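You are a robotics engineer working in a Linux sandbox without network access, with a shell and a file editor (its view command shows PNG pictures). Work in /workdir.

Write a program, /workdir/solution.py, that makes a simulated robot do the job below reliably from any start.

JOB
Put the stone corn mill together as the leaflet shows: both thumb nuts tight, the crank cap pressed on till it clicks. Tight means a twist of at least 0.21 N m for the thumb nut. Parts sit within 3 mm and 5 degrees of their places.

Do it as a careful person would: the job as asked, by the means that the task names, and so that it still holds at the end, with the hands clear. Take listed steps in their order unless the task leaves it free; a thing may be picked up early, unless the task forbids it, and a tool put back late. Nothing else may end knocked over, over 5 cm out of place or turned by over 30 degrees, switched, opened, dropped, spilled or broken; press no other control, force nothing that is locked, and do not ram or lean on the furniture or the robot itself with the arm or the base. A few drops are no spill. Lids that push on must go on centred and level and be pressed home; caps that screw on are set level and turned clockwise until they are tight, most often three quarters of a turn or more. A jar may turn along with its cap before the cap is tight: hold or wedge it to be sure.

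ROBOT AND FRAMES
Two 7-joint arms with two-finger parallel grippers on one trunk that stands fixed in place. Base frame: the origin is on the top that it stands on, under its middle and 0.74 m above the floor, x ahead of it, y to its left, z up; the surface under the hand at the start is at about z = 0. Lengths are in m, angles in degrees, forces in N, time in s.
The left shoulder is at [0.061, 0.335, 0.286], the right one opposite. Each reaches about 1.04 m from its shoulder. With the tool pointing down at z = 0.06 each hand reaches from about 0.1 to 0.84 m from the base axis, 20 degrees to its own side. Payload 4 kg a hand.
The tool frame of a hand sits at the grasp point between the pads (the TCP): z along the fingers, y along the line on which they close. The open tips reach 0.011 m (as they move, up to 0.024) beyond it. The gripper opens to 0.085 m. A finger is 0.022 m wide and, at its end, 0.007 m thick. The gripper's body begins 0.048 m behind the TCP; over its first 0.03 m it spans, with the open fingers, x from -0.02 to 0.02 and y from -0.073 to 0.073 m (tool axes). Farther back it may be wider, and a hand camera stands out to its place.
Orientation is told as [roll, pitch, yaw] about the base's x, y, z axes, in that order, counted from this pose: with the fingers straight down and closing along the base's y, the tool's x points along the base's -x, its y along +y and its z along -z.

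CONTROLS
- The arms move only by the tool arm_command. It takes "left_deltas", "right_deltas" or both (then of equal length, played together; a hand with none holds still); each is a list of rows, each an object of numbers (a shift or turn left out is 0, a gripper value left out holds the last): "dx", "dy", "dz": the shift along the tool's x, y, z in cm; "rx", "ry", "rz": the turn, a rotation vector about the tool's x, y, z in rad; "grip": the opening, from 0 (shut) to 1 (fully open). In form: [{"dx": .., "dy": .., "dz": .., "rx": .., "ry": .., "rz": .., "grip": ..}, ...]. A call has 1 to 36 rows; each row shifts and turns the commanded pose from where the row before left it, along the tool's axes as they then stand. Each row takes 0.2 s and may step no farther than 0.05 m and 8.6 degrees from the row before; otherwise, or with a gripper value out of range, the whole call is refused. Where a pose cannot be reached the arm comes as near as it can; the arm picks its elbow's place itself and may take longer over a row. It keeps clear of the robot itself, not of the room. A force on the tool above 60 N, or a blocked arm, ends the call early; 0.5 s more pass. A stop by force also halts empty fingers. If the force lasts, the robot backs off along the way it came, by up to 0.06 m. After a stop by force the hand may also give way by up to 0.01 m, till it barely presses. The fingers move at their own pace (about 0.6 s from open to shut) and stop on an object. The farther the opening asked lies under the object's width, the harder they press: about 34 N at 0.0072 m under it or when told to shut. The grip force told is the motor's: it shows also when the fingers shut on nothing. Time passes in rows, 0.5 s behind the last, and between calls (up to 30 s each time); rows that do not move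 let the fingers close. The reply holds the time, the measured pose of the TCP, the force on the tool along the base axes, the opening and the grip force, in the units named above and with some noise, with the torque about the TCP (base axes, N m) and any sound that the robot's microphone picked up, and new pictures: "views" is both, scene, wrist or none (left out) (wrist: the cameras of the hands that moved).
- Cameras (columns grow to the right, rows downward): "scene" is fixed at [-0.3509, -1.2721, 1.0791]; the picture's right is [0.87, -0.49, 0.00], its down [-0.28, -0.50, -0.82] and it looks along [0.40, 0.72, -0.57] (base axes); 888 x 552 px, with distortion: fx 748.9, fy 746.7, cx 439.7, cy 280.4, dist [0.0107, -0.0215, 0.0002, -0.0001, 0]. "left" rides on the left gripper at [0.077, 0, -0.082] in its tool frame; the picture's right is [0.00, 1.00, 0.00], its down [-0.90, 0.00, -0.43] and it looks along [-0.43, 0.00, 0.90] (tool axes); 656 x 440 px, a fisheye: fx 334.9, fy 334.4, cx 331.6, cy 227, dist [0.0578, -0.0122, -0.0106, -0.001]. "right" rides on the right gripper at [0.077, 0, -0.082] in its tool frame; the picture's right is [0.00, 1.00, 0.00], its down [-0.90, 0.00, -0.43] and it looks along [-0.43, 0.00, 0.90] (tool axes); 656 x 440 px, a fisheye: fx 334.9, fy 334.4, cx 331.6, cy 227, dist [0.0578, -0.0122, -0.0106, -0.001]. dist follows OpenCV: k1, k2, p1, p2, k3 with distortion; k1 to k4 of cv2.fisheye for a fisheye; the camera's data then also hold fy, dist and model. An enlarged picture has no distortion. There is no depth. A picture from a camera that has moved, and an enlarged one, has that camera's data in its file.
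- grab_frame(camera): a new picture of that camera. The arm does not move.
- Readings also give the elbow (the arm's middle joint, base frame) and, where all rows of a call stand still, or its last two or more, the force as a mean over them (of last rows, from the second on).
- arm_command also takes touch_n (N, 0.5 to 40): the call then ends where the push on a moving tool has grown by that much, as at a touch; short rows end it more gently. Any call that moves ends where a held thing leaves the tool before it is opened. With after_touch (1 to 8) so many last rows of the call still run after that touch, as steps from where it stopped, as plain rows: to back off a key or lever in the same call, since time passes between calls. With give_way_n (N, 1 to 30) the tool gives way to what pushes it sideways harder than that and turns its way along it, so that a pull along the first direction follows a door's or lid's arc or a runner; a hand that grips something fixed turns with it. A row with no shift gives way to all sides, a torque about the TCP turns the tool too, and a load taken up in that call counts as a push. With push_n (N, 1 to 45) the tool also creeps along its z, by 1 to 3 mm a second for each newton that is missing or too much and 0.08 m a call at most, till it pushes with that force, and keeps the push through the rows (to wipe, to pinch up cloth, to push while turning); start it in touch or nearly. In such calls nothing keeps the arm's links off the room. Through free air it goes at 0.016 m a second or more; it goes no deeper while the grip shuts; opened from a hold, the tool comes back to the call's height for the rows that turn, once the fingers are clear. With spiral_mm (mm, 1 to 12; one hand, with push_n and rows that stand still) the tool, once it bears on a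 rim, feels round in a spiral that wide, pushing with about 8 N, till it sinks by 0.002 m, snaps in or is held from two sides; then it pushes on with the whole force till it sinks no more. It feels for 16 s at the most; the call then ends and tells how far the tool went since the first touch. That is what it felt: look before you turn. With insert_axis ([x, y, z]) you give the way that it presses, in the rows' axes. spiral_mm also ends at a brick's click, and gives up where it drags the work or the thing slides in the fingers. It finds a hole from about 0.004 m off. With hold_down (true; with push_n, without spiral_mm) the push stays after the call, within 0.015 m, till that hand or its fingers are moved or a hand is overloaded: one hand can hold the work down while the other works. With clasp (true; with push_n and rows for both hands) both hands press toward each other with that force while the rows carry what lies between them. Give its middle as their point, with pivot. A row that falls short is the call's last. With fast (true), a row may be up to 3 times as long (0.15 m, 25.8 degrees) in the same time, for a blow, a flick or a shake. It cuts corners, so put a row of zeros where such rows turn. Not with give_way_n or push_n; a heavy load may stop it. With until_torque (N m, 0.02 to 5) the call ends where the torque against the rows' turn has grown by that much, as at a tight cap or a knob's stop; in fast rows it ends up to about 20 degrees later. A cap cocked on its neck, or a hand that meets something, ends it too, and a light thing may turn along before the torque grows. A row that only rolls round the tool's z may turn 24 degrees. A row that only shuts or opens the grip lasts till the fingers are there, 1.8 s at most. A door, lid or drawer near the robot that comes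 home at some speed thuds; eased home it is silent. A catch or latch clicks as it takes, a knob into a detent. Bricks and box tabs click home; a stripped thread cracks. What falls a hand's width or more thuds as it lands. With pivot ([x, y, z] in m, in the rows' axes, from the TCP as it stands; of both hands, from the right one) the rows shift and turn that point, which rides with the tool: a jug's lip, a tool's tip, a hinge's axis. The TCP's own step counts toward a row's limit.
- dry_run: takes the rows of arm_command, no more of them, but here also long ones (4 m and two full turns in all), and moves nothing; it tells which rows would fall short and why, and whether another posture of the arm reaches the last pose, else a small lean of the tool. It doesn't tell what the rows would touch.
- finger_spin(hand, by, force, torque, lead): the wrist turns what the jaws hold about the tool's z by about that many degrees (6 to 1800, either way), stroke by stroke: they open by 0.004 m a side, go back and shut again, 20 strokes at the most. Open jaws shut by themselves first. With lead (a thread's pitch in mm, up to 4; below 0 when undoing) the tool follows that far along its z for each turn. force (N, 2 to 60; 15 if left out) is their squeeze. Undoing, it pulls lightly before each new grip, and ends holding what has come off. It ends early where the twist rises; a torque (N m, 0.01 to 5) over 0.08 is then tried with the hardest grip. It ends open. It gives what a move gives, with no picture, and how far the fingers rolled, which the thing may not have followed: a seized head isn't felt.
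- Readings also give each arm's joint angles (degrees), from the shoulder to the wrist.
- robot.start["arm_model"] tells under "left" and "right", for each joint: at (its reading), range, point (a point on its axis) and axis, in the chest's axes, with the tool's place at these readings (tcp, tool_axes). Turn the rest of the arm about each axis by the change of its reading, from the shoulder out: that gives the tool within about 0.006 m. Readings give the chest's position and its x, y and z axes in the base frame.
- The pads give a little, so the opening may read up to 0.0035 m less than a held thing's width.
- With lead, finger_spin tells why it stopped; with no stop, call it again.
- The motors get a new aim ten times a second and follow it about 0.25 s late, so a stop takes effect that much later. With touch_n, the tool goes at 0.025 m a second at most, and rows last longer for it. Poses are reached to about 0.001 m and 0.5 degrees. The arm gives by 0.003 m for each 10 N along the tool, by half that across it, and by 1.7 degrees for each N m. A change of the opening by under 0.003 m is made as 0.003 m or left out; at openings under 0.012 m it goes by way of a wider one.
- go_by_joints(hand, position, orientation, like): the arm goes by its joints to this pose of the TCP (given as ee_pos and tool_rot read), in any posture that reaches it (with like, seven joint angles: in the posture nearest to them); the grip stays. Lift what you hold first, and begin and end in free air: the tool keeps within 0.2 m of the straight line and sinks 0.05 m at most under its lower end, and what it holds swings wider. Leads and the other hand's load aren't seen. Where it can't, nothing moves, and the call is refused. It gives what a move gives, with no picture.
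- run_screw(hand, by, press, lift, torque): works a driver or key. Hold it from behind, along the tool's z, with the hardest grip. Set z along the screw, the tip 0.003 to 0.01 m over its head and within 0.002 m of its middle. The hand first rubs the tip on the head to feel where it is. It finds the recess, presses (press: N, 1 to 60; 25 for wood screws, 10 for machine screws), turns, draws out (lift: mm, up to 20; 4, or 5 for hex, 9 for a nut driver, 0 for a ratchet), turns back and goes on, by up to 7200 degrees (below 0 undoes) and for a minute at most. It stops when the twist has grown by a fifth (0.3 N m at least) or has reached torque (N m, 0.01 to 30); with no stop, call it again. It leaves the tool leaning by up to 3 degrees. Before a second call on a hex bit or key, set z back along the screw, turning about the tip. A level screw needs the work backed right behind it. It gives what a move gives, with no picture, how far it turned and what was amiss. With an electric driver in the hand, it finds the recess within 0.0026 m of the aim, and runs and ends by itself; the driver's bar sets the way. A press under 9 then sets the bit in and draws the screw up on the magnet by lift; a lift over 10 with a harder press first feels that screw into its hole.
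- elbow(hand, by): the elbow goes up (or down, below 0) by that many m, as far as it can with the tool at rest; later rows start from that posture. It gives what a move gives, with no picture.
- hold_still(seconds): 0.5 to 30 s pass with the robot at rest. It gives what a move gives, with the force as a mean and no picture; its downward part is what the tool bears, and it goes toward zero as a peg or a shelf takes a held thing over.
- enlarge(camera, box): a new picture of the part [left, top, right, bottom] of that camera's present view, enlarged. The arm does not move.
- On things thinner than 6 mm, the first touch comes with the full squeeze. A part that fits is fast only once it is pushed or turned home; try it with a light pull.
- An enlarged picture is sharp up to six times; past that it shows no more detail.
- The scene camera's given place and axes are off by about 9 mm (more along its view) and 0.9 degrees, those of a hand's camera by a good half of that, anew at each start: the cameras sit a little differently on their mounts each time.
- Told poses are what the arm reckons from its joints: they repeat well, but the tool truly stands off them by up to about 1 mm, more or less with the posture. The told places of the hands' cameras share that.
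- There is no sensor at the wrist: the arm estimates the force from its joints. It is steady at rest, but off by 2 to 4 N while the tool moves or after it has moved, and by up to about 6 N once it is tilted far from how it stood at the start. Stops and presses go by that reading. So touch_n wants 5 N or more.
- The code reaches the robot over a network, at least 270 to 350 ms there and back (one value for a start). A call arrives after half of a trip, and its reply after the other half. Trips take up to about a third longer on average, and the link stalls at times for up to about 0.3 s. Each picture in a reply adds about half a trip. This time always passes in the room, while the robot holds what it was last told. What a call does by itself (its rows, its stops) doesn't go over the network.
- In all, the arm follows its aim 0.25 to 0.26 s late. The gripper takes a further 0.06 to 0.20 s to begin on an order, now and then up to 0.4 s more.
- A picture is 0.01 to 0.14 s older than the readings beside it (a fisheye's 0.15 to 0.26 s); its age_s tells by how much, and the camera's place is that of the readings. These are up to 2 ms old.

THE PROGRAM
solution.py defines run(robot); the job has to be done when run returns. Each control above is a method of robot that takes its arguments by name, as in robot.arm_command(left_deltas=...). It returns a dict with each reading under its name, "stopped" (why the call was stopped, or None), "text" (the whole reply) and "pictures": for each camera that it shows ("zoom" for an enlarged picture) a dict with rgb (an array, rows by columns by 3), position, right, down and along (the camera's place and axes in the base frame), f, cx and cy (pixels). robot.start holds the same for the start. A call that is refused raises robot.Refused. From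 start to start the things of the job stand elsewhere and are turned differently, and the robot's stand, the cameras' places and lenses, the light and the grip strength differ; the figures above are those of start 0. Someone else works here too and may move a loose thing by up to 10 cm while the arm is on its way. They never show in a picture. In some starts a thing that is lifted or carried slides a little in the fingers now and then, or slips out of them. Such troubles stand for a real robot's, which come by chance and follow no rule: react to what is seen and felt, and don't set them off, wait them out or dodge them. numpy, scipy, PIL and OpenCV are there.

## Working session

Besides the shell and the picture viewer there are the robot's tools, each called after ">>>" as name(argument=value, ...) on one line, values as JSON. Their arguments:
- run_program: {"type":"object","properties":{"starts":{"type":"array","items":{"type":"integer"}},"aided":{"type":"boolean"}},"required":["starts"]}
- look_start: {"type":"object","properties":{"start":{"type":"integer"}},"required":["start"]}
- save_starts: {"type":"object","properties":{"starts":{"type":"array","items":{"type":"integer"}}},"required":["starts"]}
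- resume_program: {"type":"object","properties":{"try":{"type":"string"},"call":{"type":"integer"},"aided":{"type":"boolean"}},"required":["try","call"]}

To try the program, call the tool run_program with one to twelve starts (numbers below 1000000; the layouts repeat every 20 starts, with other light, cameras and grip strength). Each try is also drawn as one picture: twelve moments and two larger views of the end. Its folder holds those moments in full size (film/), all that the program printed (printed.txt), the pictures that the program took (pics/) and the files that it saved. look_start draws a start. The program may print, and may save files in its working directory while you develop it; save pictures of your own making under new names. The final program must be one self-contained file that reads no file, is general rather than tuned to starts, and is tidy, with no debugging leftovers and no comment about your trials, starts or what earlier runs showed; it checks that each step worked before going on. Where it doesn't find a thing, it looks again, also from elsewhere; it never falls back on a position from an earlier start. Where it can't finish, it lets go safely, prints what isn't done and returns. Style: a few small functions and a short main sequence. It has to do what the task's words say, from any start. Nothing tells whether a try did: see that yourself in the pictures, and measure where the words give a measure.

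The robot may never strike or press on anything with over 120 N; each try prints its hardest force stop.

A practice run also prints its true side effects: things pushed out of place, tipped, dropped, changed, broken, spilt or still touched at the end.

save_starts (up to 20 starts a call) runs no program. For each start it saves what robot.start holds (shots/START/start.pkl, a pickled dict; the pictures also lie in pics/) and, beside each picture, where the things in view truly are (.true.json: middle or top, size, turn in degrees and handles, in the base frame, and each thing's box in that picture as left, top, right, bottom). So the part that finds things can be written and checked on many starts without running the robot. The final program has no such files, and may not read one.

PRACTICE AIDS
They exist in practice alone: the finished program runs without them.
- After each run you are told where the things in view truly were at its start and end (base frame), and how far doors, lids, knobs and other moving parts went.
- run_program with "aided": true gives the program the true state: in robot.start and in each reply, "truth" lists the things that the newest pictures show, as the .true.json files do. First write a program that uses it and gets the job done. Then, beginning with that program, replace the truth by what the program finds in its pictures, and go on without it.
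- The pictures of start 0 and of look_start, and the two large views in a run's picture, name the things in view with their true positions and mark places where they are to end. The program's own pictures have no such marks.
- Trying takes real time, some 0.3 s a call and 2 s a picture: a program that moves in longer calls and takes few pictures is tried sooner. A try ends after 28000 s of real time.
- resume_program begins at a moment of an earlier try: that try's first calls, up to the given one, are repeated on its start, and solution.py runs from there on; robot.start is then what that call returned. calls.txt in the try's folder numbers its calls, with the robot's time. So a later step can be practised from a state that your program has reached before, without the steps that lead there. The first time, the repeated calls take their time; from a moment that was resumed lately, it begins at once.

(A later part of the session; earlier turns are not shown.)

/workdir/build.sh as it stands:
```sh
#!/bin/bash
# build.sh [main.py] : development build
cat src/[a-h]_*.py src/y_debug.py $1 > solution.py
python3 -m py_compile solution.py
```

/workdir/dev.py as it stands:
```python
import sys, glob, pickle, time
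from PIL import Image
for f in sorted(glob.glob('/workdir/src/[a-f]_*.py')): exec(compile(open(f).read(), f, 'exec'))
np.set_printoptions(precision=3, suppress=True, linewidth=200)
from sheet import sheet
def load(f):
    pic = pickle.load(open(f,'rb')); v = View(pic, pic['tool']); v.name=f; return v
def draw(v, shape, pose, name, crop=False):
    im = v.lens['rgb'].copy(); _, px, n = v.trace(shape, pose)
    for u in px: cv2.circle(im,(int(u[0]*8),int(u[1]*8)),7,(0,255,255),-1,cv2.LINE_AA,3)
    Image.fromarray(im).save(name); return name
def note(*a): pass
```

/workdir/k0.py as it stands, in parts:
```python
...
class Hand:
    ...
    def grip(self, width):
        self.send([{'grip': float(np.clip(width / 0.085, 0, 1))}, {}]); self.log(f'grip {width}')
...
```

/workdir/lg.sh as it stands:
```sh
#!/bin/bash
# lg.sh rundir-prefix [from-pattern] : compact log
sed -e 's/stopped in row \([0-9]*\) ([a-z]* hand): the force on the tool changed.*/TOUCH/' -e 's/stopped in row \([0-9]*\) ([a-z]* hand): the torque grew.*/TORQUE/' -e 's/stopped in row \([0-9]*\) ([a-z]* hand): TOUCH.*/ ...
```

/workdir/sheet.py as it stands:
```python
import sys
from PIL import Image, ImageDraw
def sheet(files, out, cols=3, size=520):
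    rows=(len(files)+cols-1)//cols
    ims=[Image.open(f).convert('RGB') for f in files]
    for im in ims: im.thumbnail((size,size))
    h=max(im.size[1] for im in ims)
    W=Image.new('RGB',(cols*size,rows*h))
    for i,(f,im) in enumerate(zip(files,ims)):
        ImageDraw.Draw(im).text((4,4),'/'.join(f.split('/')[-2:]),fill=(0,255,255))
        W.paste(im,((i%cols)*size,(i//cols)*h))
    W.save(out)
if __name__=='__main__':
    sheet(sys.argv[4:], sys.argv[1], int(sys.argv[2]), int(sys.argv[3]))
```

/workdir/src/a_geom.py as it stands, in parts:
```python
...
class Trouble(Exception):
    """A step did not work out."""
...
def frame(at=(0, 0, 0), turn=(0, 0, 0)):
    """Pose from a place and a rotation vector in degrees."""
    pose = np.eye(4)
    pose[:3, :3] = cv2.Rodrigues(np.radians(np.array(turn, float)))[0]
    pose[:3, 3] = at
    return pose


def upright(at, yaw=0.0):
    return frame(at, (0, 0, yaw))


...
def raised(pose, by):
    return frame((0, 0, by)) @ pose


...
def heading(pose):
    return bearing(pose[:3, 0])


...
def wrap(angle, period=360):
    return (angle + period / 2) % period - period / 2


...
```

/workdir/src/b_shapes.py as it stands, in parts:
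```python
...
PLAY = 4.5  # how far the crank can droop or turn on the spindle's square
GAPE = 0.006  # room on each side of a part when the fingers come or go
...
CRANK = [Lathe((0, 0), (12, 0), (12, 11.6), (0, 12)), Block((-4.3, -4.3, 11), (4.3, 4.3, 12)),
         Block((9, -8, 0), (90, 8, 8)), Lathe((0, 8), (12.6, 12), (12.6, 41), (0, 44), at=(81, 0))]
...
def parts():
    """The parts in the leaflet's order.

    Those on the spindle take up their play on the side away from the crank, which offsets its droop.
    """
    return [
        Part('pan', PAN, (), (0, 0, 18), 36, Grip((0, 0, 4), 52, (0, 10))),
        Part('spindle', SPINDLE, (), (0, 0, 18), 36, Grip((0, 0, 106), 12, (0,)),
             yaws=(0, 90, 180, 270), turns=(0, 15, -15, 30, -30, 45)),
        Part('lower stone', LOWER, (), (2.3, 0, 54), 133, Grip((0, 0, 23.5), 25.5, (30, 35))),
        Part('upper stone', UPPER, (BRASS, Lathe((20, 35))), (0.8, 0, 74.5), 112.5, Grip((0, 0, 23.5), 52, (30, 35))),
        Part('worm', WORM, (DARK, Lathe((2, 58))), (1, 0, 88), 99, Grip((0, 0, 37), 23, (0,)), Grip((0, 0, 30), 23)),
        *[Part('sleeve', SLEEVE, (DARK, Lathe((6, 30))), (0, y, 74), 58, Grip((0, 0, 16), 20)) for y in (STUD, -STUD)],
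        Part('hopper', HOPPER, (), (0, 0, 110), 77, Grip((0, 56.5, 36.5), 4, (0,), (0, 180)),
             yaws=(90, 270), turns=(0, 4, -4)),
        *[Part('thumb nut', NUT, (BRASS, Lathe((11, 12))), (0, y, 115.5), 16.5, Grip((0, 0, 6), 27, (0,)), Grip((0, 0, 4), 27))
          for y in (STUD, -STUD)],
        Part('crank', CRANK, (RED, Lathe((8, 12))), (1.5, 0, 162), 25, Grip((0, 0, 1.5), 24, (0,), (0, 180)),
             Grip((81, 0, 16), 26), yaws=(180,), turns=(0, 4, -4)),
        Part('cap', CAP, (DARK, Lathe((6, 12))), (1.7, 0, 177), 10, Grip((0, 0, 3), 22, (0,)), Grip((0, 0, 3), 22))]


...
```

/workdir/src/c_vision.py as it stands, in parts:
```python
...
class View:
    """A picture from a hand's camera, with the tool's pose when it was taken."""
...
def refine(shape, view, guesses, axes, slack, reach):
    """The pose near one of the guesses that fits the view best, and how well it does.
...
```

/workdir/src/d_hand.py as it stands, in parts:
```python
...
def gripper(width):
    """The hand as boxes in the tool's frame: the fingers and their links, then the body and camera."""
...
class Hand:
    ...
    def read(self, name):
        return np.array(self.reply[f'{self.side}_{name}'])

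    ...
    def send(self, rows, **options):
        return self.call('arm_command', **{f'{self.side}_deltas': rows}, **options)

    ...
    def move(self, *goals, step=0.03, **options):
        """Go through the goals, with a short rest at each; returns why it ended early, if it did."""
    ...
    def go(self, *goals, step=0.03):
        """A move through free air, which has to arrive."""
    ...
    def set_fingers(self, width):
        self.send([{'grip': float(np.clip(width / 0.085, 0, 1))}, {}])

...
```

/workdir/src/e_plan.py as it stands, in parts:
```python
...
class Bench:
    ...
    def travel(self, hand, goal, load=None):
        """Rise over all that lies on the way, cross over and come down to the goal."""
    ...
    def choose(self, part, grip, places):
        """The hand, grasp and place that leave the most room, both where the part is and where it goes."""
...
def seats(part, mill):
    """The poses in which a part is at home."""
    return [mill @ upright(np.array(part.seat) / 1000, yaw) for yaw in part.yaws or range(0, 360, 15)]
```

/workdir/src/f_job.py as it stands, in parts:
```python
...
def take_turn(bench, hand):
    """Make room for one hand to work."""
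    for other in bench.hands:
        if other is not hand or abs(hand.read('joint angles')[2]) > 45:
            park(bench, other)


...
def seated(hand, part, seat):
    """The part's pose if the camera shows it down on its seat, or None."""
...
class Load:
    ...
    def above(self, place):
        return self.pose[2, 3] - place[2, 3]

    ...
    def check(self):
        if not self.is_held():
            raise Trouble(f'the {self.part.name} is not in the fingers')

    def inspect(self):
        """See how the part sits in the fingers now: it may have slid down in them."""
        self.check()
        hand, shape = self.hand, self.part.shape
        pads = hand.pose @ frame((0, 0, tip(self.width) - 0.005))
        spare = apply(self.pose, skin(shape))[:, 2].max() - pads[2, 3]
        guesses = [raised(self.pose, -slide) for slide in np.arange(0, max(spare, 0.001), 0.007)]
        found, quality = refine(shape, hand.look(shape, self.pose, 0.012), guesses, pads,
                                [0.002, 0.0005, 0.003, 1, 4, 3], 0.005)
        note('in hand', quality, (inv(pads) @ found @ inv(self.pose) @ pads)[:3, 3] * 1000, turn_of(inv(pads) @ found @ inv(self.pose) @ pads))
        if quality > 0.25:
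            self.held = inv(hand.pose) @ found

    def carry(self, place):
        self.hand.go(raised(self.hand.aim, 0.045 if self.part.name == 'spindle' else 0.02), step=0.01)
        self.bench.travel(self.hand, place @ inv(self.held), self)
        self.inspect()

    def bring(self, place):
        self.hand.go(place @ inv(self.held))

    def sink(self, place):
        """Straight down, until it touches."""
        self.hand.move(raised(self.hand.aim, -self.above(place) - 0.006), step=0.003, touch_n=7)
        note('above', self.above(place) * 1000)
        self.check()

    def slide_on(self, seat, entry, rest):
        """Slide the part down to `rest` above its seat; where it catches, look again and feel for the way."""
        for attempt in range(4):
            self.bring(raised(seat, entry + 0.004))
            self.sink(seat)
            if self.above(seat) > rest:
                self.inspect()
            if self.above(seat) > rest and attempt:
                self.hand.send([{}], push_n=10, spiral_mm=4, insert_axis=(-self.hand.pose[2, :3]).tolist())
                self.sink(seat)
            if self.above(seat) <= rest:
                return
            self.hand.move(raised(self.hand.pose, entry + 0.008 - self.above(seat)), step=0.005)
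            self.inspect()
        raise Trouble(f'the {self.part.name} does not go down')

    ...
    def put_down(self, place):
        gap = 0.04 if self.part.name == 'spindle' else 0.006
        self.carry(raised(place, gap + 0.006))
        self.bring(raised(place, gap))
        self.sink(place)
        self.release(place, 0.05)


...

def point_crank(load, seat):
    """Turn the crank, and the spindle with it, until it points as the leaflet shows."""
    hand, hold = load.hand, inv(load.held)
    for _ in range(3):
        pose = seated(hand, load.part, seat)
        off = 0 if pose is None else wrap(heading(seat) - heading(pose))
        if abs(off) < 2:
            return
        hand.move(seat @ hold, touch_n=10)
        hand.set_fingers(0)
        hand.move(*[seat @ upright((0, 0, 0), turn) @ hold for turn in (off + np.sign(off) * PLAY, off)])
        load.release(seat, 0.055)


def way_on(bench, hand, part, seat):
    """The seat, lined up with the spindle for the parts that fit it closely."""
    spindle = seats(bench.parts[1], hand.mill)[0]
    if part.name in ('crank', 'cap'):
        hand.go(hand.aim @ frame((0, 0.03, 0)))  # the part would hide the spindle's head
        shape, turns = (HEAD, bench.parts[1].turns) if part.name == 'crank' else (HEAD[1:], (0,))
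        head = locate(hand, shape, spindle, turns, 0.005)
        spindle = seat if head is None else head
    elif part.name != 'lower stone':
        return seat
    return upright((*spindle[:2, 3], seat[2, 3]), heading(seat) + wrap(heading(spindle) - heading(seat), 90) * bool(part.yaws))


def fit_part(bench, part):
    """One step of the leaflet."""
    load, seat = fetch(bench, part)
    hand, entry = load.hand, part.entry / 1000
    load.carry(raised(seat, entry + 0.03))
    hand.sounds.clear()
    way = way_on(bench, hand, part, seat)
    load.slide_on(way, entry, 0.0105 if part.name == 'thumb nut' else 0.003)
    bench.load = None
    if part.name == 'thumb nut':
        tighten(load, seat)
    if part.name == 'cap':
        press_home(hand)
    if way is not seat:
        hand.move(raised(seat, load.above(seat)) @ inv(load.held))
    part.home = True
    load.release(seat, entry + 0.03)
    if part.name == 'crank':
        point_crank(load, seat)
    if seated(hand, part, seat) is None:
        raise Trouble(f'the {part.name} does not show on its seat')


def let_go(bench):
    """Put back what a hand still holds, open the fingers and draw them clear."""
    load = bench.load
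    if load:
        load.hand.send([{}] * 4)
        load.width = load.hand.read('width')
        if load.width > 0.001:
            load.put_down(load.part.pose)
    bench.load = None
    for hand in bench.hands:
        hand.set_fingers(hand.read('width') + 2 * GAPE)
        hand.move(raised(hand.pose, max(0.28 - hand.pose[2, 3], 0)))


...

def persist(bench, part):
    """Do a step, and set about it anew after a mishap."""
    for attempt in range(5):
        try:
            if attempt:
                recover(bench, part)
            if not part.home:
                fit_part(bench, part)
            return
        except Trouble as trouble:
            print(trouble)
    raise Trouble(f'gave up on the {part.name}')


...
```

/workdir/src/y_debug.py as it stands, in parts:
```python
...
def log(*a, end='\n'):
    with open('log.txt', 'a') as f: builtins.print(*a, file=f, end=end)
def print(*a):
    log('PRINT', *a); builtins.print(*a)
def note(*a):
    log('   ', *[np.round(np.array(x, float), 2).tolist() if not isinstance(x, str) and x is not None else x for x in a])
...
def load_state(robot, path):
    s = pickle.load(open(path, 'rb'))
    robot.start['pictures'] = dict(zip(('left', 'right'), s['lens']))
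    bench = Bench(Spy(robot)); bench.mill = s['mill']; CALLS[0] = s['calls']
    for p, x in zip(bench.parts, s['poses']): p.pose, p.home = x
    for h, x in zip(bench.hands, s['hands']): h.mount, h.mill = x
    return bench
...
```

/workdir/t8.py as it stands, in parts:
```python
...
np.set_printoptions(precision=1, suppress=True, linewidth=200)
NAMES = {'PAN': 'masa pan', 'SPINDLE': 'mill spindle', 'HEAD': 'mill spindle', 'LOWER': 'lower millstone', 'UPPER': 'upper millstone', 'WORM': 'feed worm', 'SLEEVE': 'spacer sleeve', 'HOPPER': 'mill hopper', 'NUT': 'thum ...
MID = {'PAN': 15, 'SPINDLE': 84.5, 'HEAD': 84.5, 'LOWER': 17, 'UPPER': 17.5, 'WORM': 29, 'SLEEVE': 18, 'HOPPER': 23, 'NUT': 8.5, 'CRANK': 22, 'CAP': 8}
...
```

View /workdir/v/s.png

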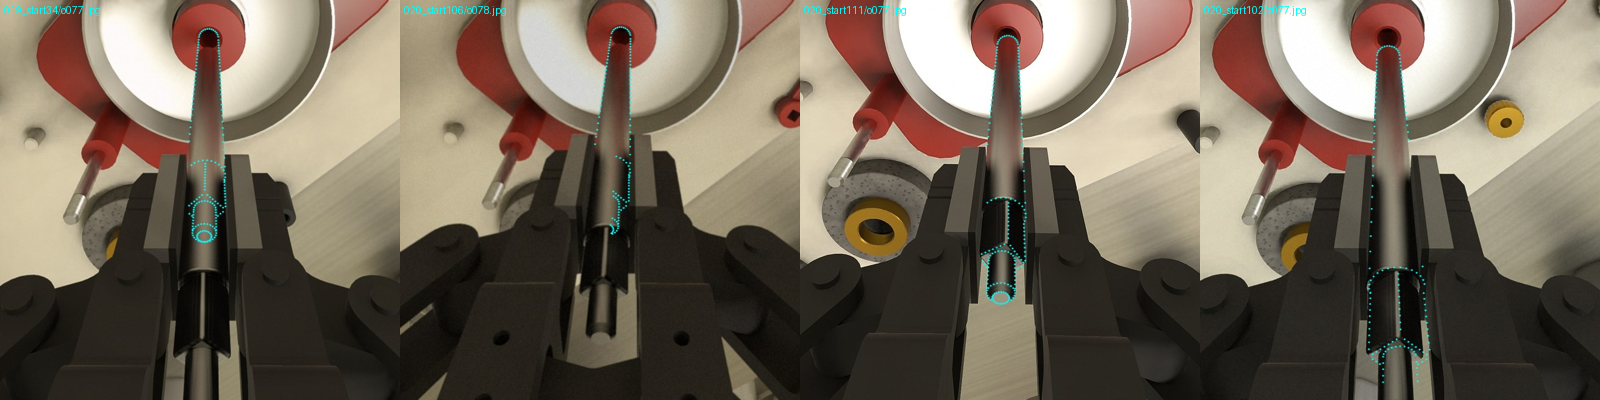

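```bash
cd /workdir && W=150 ./lg.sh 020_start108 "===== cap" | tail -n +8 | grep -v END | sed 's/ ey[-0-9.]*//' | head -20; cat > t9.py <<'EOF'
from dev import *
np.set_printoptions(precision=1, suppress=True, linewidth=200)
def loadview(p):
    d=pickle.load(open(p,'rb')); return View(d,d['tool'],d['mount'],gripper(d['width'])[:7]), d
for f in ('020_start102/f404','020_start102/f405','019_start36/f366','020_start108/f375'):
    F=pickle.load(open(f'runs/{f}.pkl','rb')); v,d=loadview('runs/'+f.replace('/f','/v')+'.pkl')
    seat=upright(F['guesses'][0][:3,3],heading(F['guesses'][0])); droop=frame(turn=(0,PLAY,0))
    out=[]
    for t in range(-12,13,3):
        p,q=refine(CRANK,v,[seat@upright((0,0,0),t)@droop],seat,[0.002,0.002,0.002,1,1,3],0.005); out.append(f'{t}:{wrap(heading(p)-heading(seat)):.1f}/{q:.2f}')
    print(f,[t['yaw'] for t in d['truth'] if t['name']=='mill crank'],*out)
EOF
python3 t9.py
```

```text
#382 t1042 l {'touch_n': 10} p[203.1,-236.4,39.4] d[-0.1,-0.1,0.3] F[2,1,2] w35.3  
#383 t1044 l {'grip': 0.0} p[203.2,-236.4,39.5] d[0.0,-0.1,0.3] F[2,0,2] w22.1  
#384 t1045 l  p[203.5,-236.3,59.2] d[0.3,0.1,-0.1] F[1,-2,1] w22.1  
#385 t1050 l  p[323.4,-88.6,256.6] d[-0.6,1.6,0.1] F[1,0,2] w22.1  
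    (o386) [true-seen [0.2,-1.6,1.5] tilt 0 yaw -57 seen 60]    in hand 0.64 [-1.37,-0.08,0.6] [-0.14,-0.04,0.0]
#387 t1052 l  p[296.8,-104.5,256.4] d[-0.6,-0.9,-0.1] F[0,-1,1] w22.1  
    (o388)    locate 0.73 [0.68,-0.54] -0.47
#389 t1054 l  p[324.7,-92.0,231.5] d[1.2,-0.0,0.4] F[2,0,2] w22.1  
#390 t1056 l {'touch_n': 7} p[324.4,-92.3,224.3] d[0.5,-0.3,13.5] F[1,-1,4] w22.1 TOUCH
    above 7.2
    (o391) [true-seen [0.5,-1.2,1.4] tilt 0 yaw -57 seen 60]    in hand 0.66 [-0.34,0.02,0.57] [-0.04,0.08,-0.02]
#392 t1058 l  p[324.3,-92.0,235.8] d[-0.1,0.3,0.1] F[2,0,1] w22.1  
    (o393) [true-seen [0.5,-1.4,1.5] tilt 0 yaw -57 seen 60]    in hand 0.64 [0.12,0.01,-0.36] [-0.03,0.46,-0.01]
#394 t1060 l  p[323.2,-92.3,230.9] d[-0.5,0.0,-0.4] F[0,-1,2] w22.1  
#395 t1062 l {'touch_n': 7} p[323.6,-92.2,223.2] d[0.0,0.1,11.6] F[0,0,1] w22.1 TOUCH
    above 5.9
    (o396) [true-seen [0.2,-1.6,1.5] tilt 1 yaw -58 seen 60]    in hand 0.66 [-0.13,-0.01,0.41] [0.01,-0.68,0.02]
#397 t1071 l {'push_n': 10,'spiral_mm': 4} p[325.6,-92.5,216.1] d[2.0,-0.3,-7.1] F[0,-1,2] w22.1 stopped in row 1 (left hand): it sank and bear
    TEXT ['the left tool went since the first touch: [0.0017,-0.0001,-0.0009]','heard: snap','stopped in row 1 (left hand): it sank and bears again,or
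#398 t1073 l {'touch_n': 7} p[325.7,-92.4,216.1] d[0.1,0.1,4.4] F[-1,-1,2] w22.1 TOUCH
020_start102/f404 [172.0] -12:-12.0/0.53 -9:-8.2/0.71 -6:-6.7/0.53 -3:-3.3/0.46 0:-0.2/0.44 3:3.2/0.43 6:5.8/0.43 9:9.6/0.46 12:12.0/0.41
020_start102/f405 [172.0] -12:-12.0/0.54 -9:-8.2/0.71 -6:-6.7/0.55 -3:-2.9/0.47 0:-0.2/0.42 3:2.7/0.41 6:6.1/0.44 9:9.7/0.45 12:12.1/0.43
019_start36/f366 [-175.0] -12:-12.4/0.45 -9:-8.9/0.42 -6:-6.2/0.44 -3:-2.8/0.47 0:0.3/0.51 3:3.4/0.54 6:5.3/0.65 9:9.3/0.51 12:12.2/0.45
020_start108/f375 [-179.0] -12:-12.0/0.44 -9:-9.2/0.42 -6:-5.9/0.46 -3:-3.2/0.48 0:0.4/0.66 3:2.4/0.48 6:6.1/0.39 9:8.8/0.39 12:12.7/0.40
```

```bash
cd /workdir && python3 - <<'EOF'
p='src/f_job.py'; s=open(p).read()
a=s.index('def point_crank('); b=s.index('def way_on(')
s=s[:a]+s[b:]
s=s.replace('''    if part.name == 'crank':
        point_crank(load, seat)
''','')
s=s.replace('''def let_go(''','''def point_crank(bench, crank):
    """Turn the crank, and the spindle with it, until it points as the leaflet shows."""
    plan = bench.choose(crank, crank.grip, lambda hand: seats(crank, hand.mill))
    if plan is None:
        raise Trouble('the crank is out of reach')
    hand, hold, seat = plan
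    take_turn(bench, hand)
    for _ in range(3):
        hand.set_fingers(crank.grip.width / 1000 + 2 * GAPE)
        bench.travel(hand, raised(seat @ hold, 0.055))
        pose = seated(hand, crank, seat)
        if pose is None:
            raise Trouble('the crank does not show on its seat')
        off = wrap(heading(seat) - heading(pose))
        if abs(off) < 2 or hand.move(seat @ hold, touch_n=10):
            return
        hand.set_fingers(0)
        hand.move(*[seat @ upright((0, 0, 0), turn) @ hold for turn in (off + np.sign(off) * PLAY, off)])


def let_go(''')
s=s.replace('''            persist(bench, part)
    except''','''            persist(bench, part)
        point_crank(bench, bench.parts[-2])
    except''')
s=s.replace("np.arange(0, max(spare, 0.001), 0.007)","np.arange(0, np.clip(spare, 0.001, 0.025), 0.007)")
a=s.index('    def bring('); b=s.index('    def slide_on(')
s=s[:a]+'''    def sink(self, place):
        """Over the place and straight down, until it touches."""
        over = raised(place, self.above(place)) @ inv(self.held)
        self.hand.go(over)
        self.hand.move(raised(over, -self.above(place) - 0.03), step=0.004, touch_n=7)
        note('above', self.above(place) * 1000)
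        self.check()

'''+s[b:]
s=s.replace('''            self.bring(raised(seat, entry + 0.004))
            self.sink(seat)
''','''            self.sink(seat)
''')
s=s.replace('''                self.hand.send([{}], push_n=10, spiral_mm=4, insert_axis=(-self.hand.pose[2, :3]).tolist())
                self.sink(seat)
''','''                self.hand.send([{}], push_n=10, spiral_mm=4, insert_axis=(-self.hand.pose[2, :3]).tolist())
                self.sink(seat)
''')
open(p,'w').write(s)
EOF
grep -n "bring\|sink" src/f_job.py
```

```text
155:    def sink(self, place):
166:            self.sink(seat)
171:                self.sink(seat)
186:        self.bring(raised(place, gap))
187:        self.sink(place)
```

```bash
cd /workdir && python3 - <<'EOF'
p='src/f_job.py'; s=open(p).read()
a=s.index('    def sink('); b=s.index('    def slide_on(')
s=s[:a]+'''    def line_up(self, place):
        self.hand.go(raised(place, self.above(place)) @ inv(self.held))

    def sink(self, place):
        """Straight down, until it touches."""
        self.hand.move(raised(self.hand.aim, -self.above(place) - 0.03), step=0.003, touch_n=7)
        note('above', self.above(place) * 1000)
        self.check()

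'''+s[b:]
s=s.replace('''        for attempt in range(4):
            self.sink(seat)
''','''        for attempt in range(4):
            self.line_up(seat)
            self.sink(seat)
''')
s=s.replace('''        gap = 0.04 if self.part.name == 'spindle' else 0.006
        self.carry(raised(place, gap + 0.006))
        self.bring(raised(place, gap))
''','''        self.carry(raised(place, 0.065 if self.part.name == 'spindle' else 0.015))
        self.line_up(place)
''')
open(p,'w').write(s)
p='src/b_shapes.py'; s=open(p).read()
s=s.replace("yaws=(90, 270), turns=(0, 4, -4)","yaws=(90, 270), turns=(0, 3, -3)")
s=s.replace("yaws=(180,), turns=(0, 4, -4)","yaws=(180,), turns=(0, 3, -3, 6, -6, 9, -9, 12, -12)")
open(p,'w').write(s)
EOF
cat > m6.py <<'EOF'
def run(robot):
    b = load_state(robot, STATE)
    try:
        for part in b.parts: persist(b, part)
        point_crank(b, b.parts[-2])
    except Trouble as t: print(t)
    let_go(b)
    for t in b.hands[0].robot.grab_frame(camera='scene')['truth']: log('END', t['name'], t['centre'], 'yaw', t['yaw'], 'tilt', t['tilt'])
EOF
grep "== state" runs/020_start102/log.txt | tail -2; (cat m6.py; echo "STATE='/workdir/runs/020_start102/state_405.pkl'") > /tmp/m.py; ./build.sh /tmp/m.py
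```

```text
== state 373 after call 373
== state 405 after call 405
```

>>> resume_program(try="020_start102", call=405, aided=true)

```text
start 102: the program ran to its end; ended at 1130 s after 40 calls; force stops 0; side effects: none; picture: runs/021_start102/film.png
truly, at the start (base frame, m): masa pan middle [0.469, 0.311, 0.027], turned -137.0 degrees; mill spindle middle [0.482, 0.125, 0.097], turned -90.0 degrees; lower millstone middle [0.278, 0.312, 0.029], turned -173.0 degrees; upper millstone middle [0.277, 0.14, 0.03], turned -90.0 degrees; feed worm middle [0.372, -0.199, 0.041], turned -10.0 degrees; spacer sleeve middle [0.291, -0.309, 0.03], turned 37.0 degrees; spacer sleeve middle [0.453, -0.262, 0.03], turned -4.0 degrees; mill hopper middle [0.493, -0.357, 0.035], turned 0.0 degrees; mill crank middle [0.262, -0.382, 0.034], turned -149.0 degrees; thumb nut middle [0.254, -0.05, 0.021], turned -77.0 degrees; thumb nut middle [0.267, -0.161, 0.021], turned 177.0 degrees; crank cap middle [0.223, -0.138, 0.02], turned 92.0 degrees; mill foot middle [0.372, -0.04, 0.078], turned -90.0 degrees; white parts board middle [0.372, -0.04, 0.024], turned -90.0 degrees; mill leaflet middle [0.676, -0.061, 0.133], turned -89.0 degrees
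truly, at the end (base frame, m): masa pan middle [0.372, -0.04, 0.045], turned 178.0 degrees; mill spindle middle [0.373, -0.04, 0.115], turned -89.0 degrees; lower millstone middle [0.373, -0.04, 0.083], turned -158.0 degrees; upper millstone middle [0.374, -0.04, 0.104], turned -75.0 degrees; feed worm middle [0.373, -0.04, 0.129], turned 5.0 degrees; spacer sleeve middle [0.372, -0.136, 0.104], turned 66.0 degrees; spacer sleeve middle [0.372, 0.056, 0.104], turned 85.0 degrees; mill hopper middle [0.372, -0.04, 0.145], turned 90.0 degrees; mill crank middle [0.33, -0.041, 0.193], turned -179.0 degrees; thumb nut middle [0.372, 0.056, 0.136], turned -20.0 degrees; thumb nut middle [0.372, -0.136, 0.136], turned 162.0 degrees; crank cap middle [0.373, -0.04, 0.197], turned 130.0 degrees; mill foot middle [0.372, -0.04, 0.078], turned -90.0 degrees; white parts board middle [0.372, -0.04, 0.024], turned -90.0 degrees; mill leaflet middle [0.676, -0.061, 0.133], turned -89.0 degrees
```

```bash
cd /workdir && ./build.sh && rm -rf runs/00* runs/010* runs/011* runs/012*
```

```text
(no output)
```

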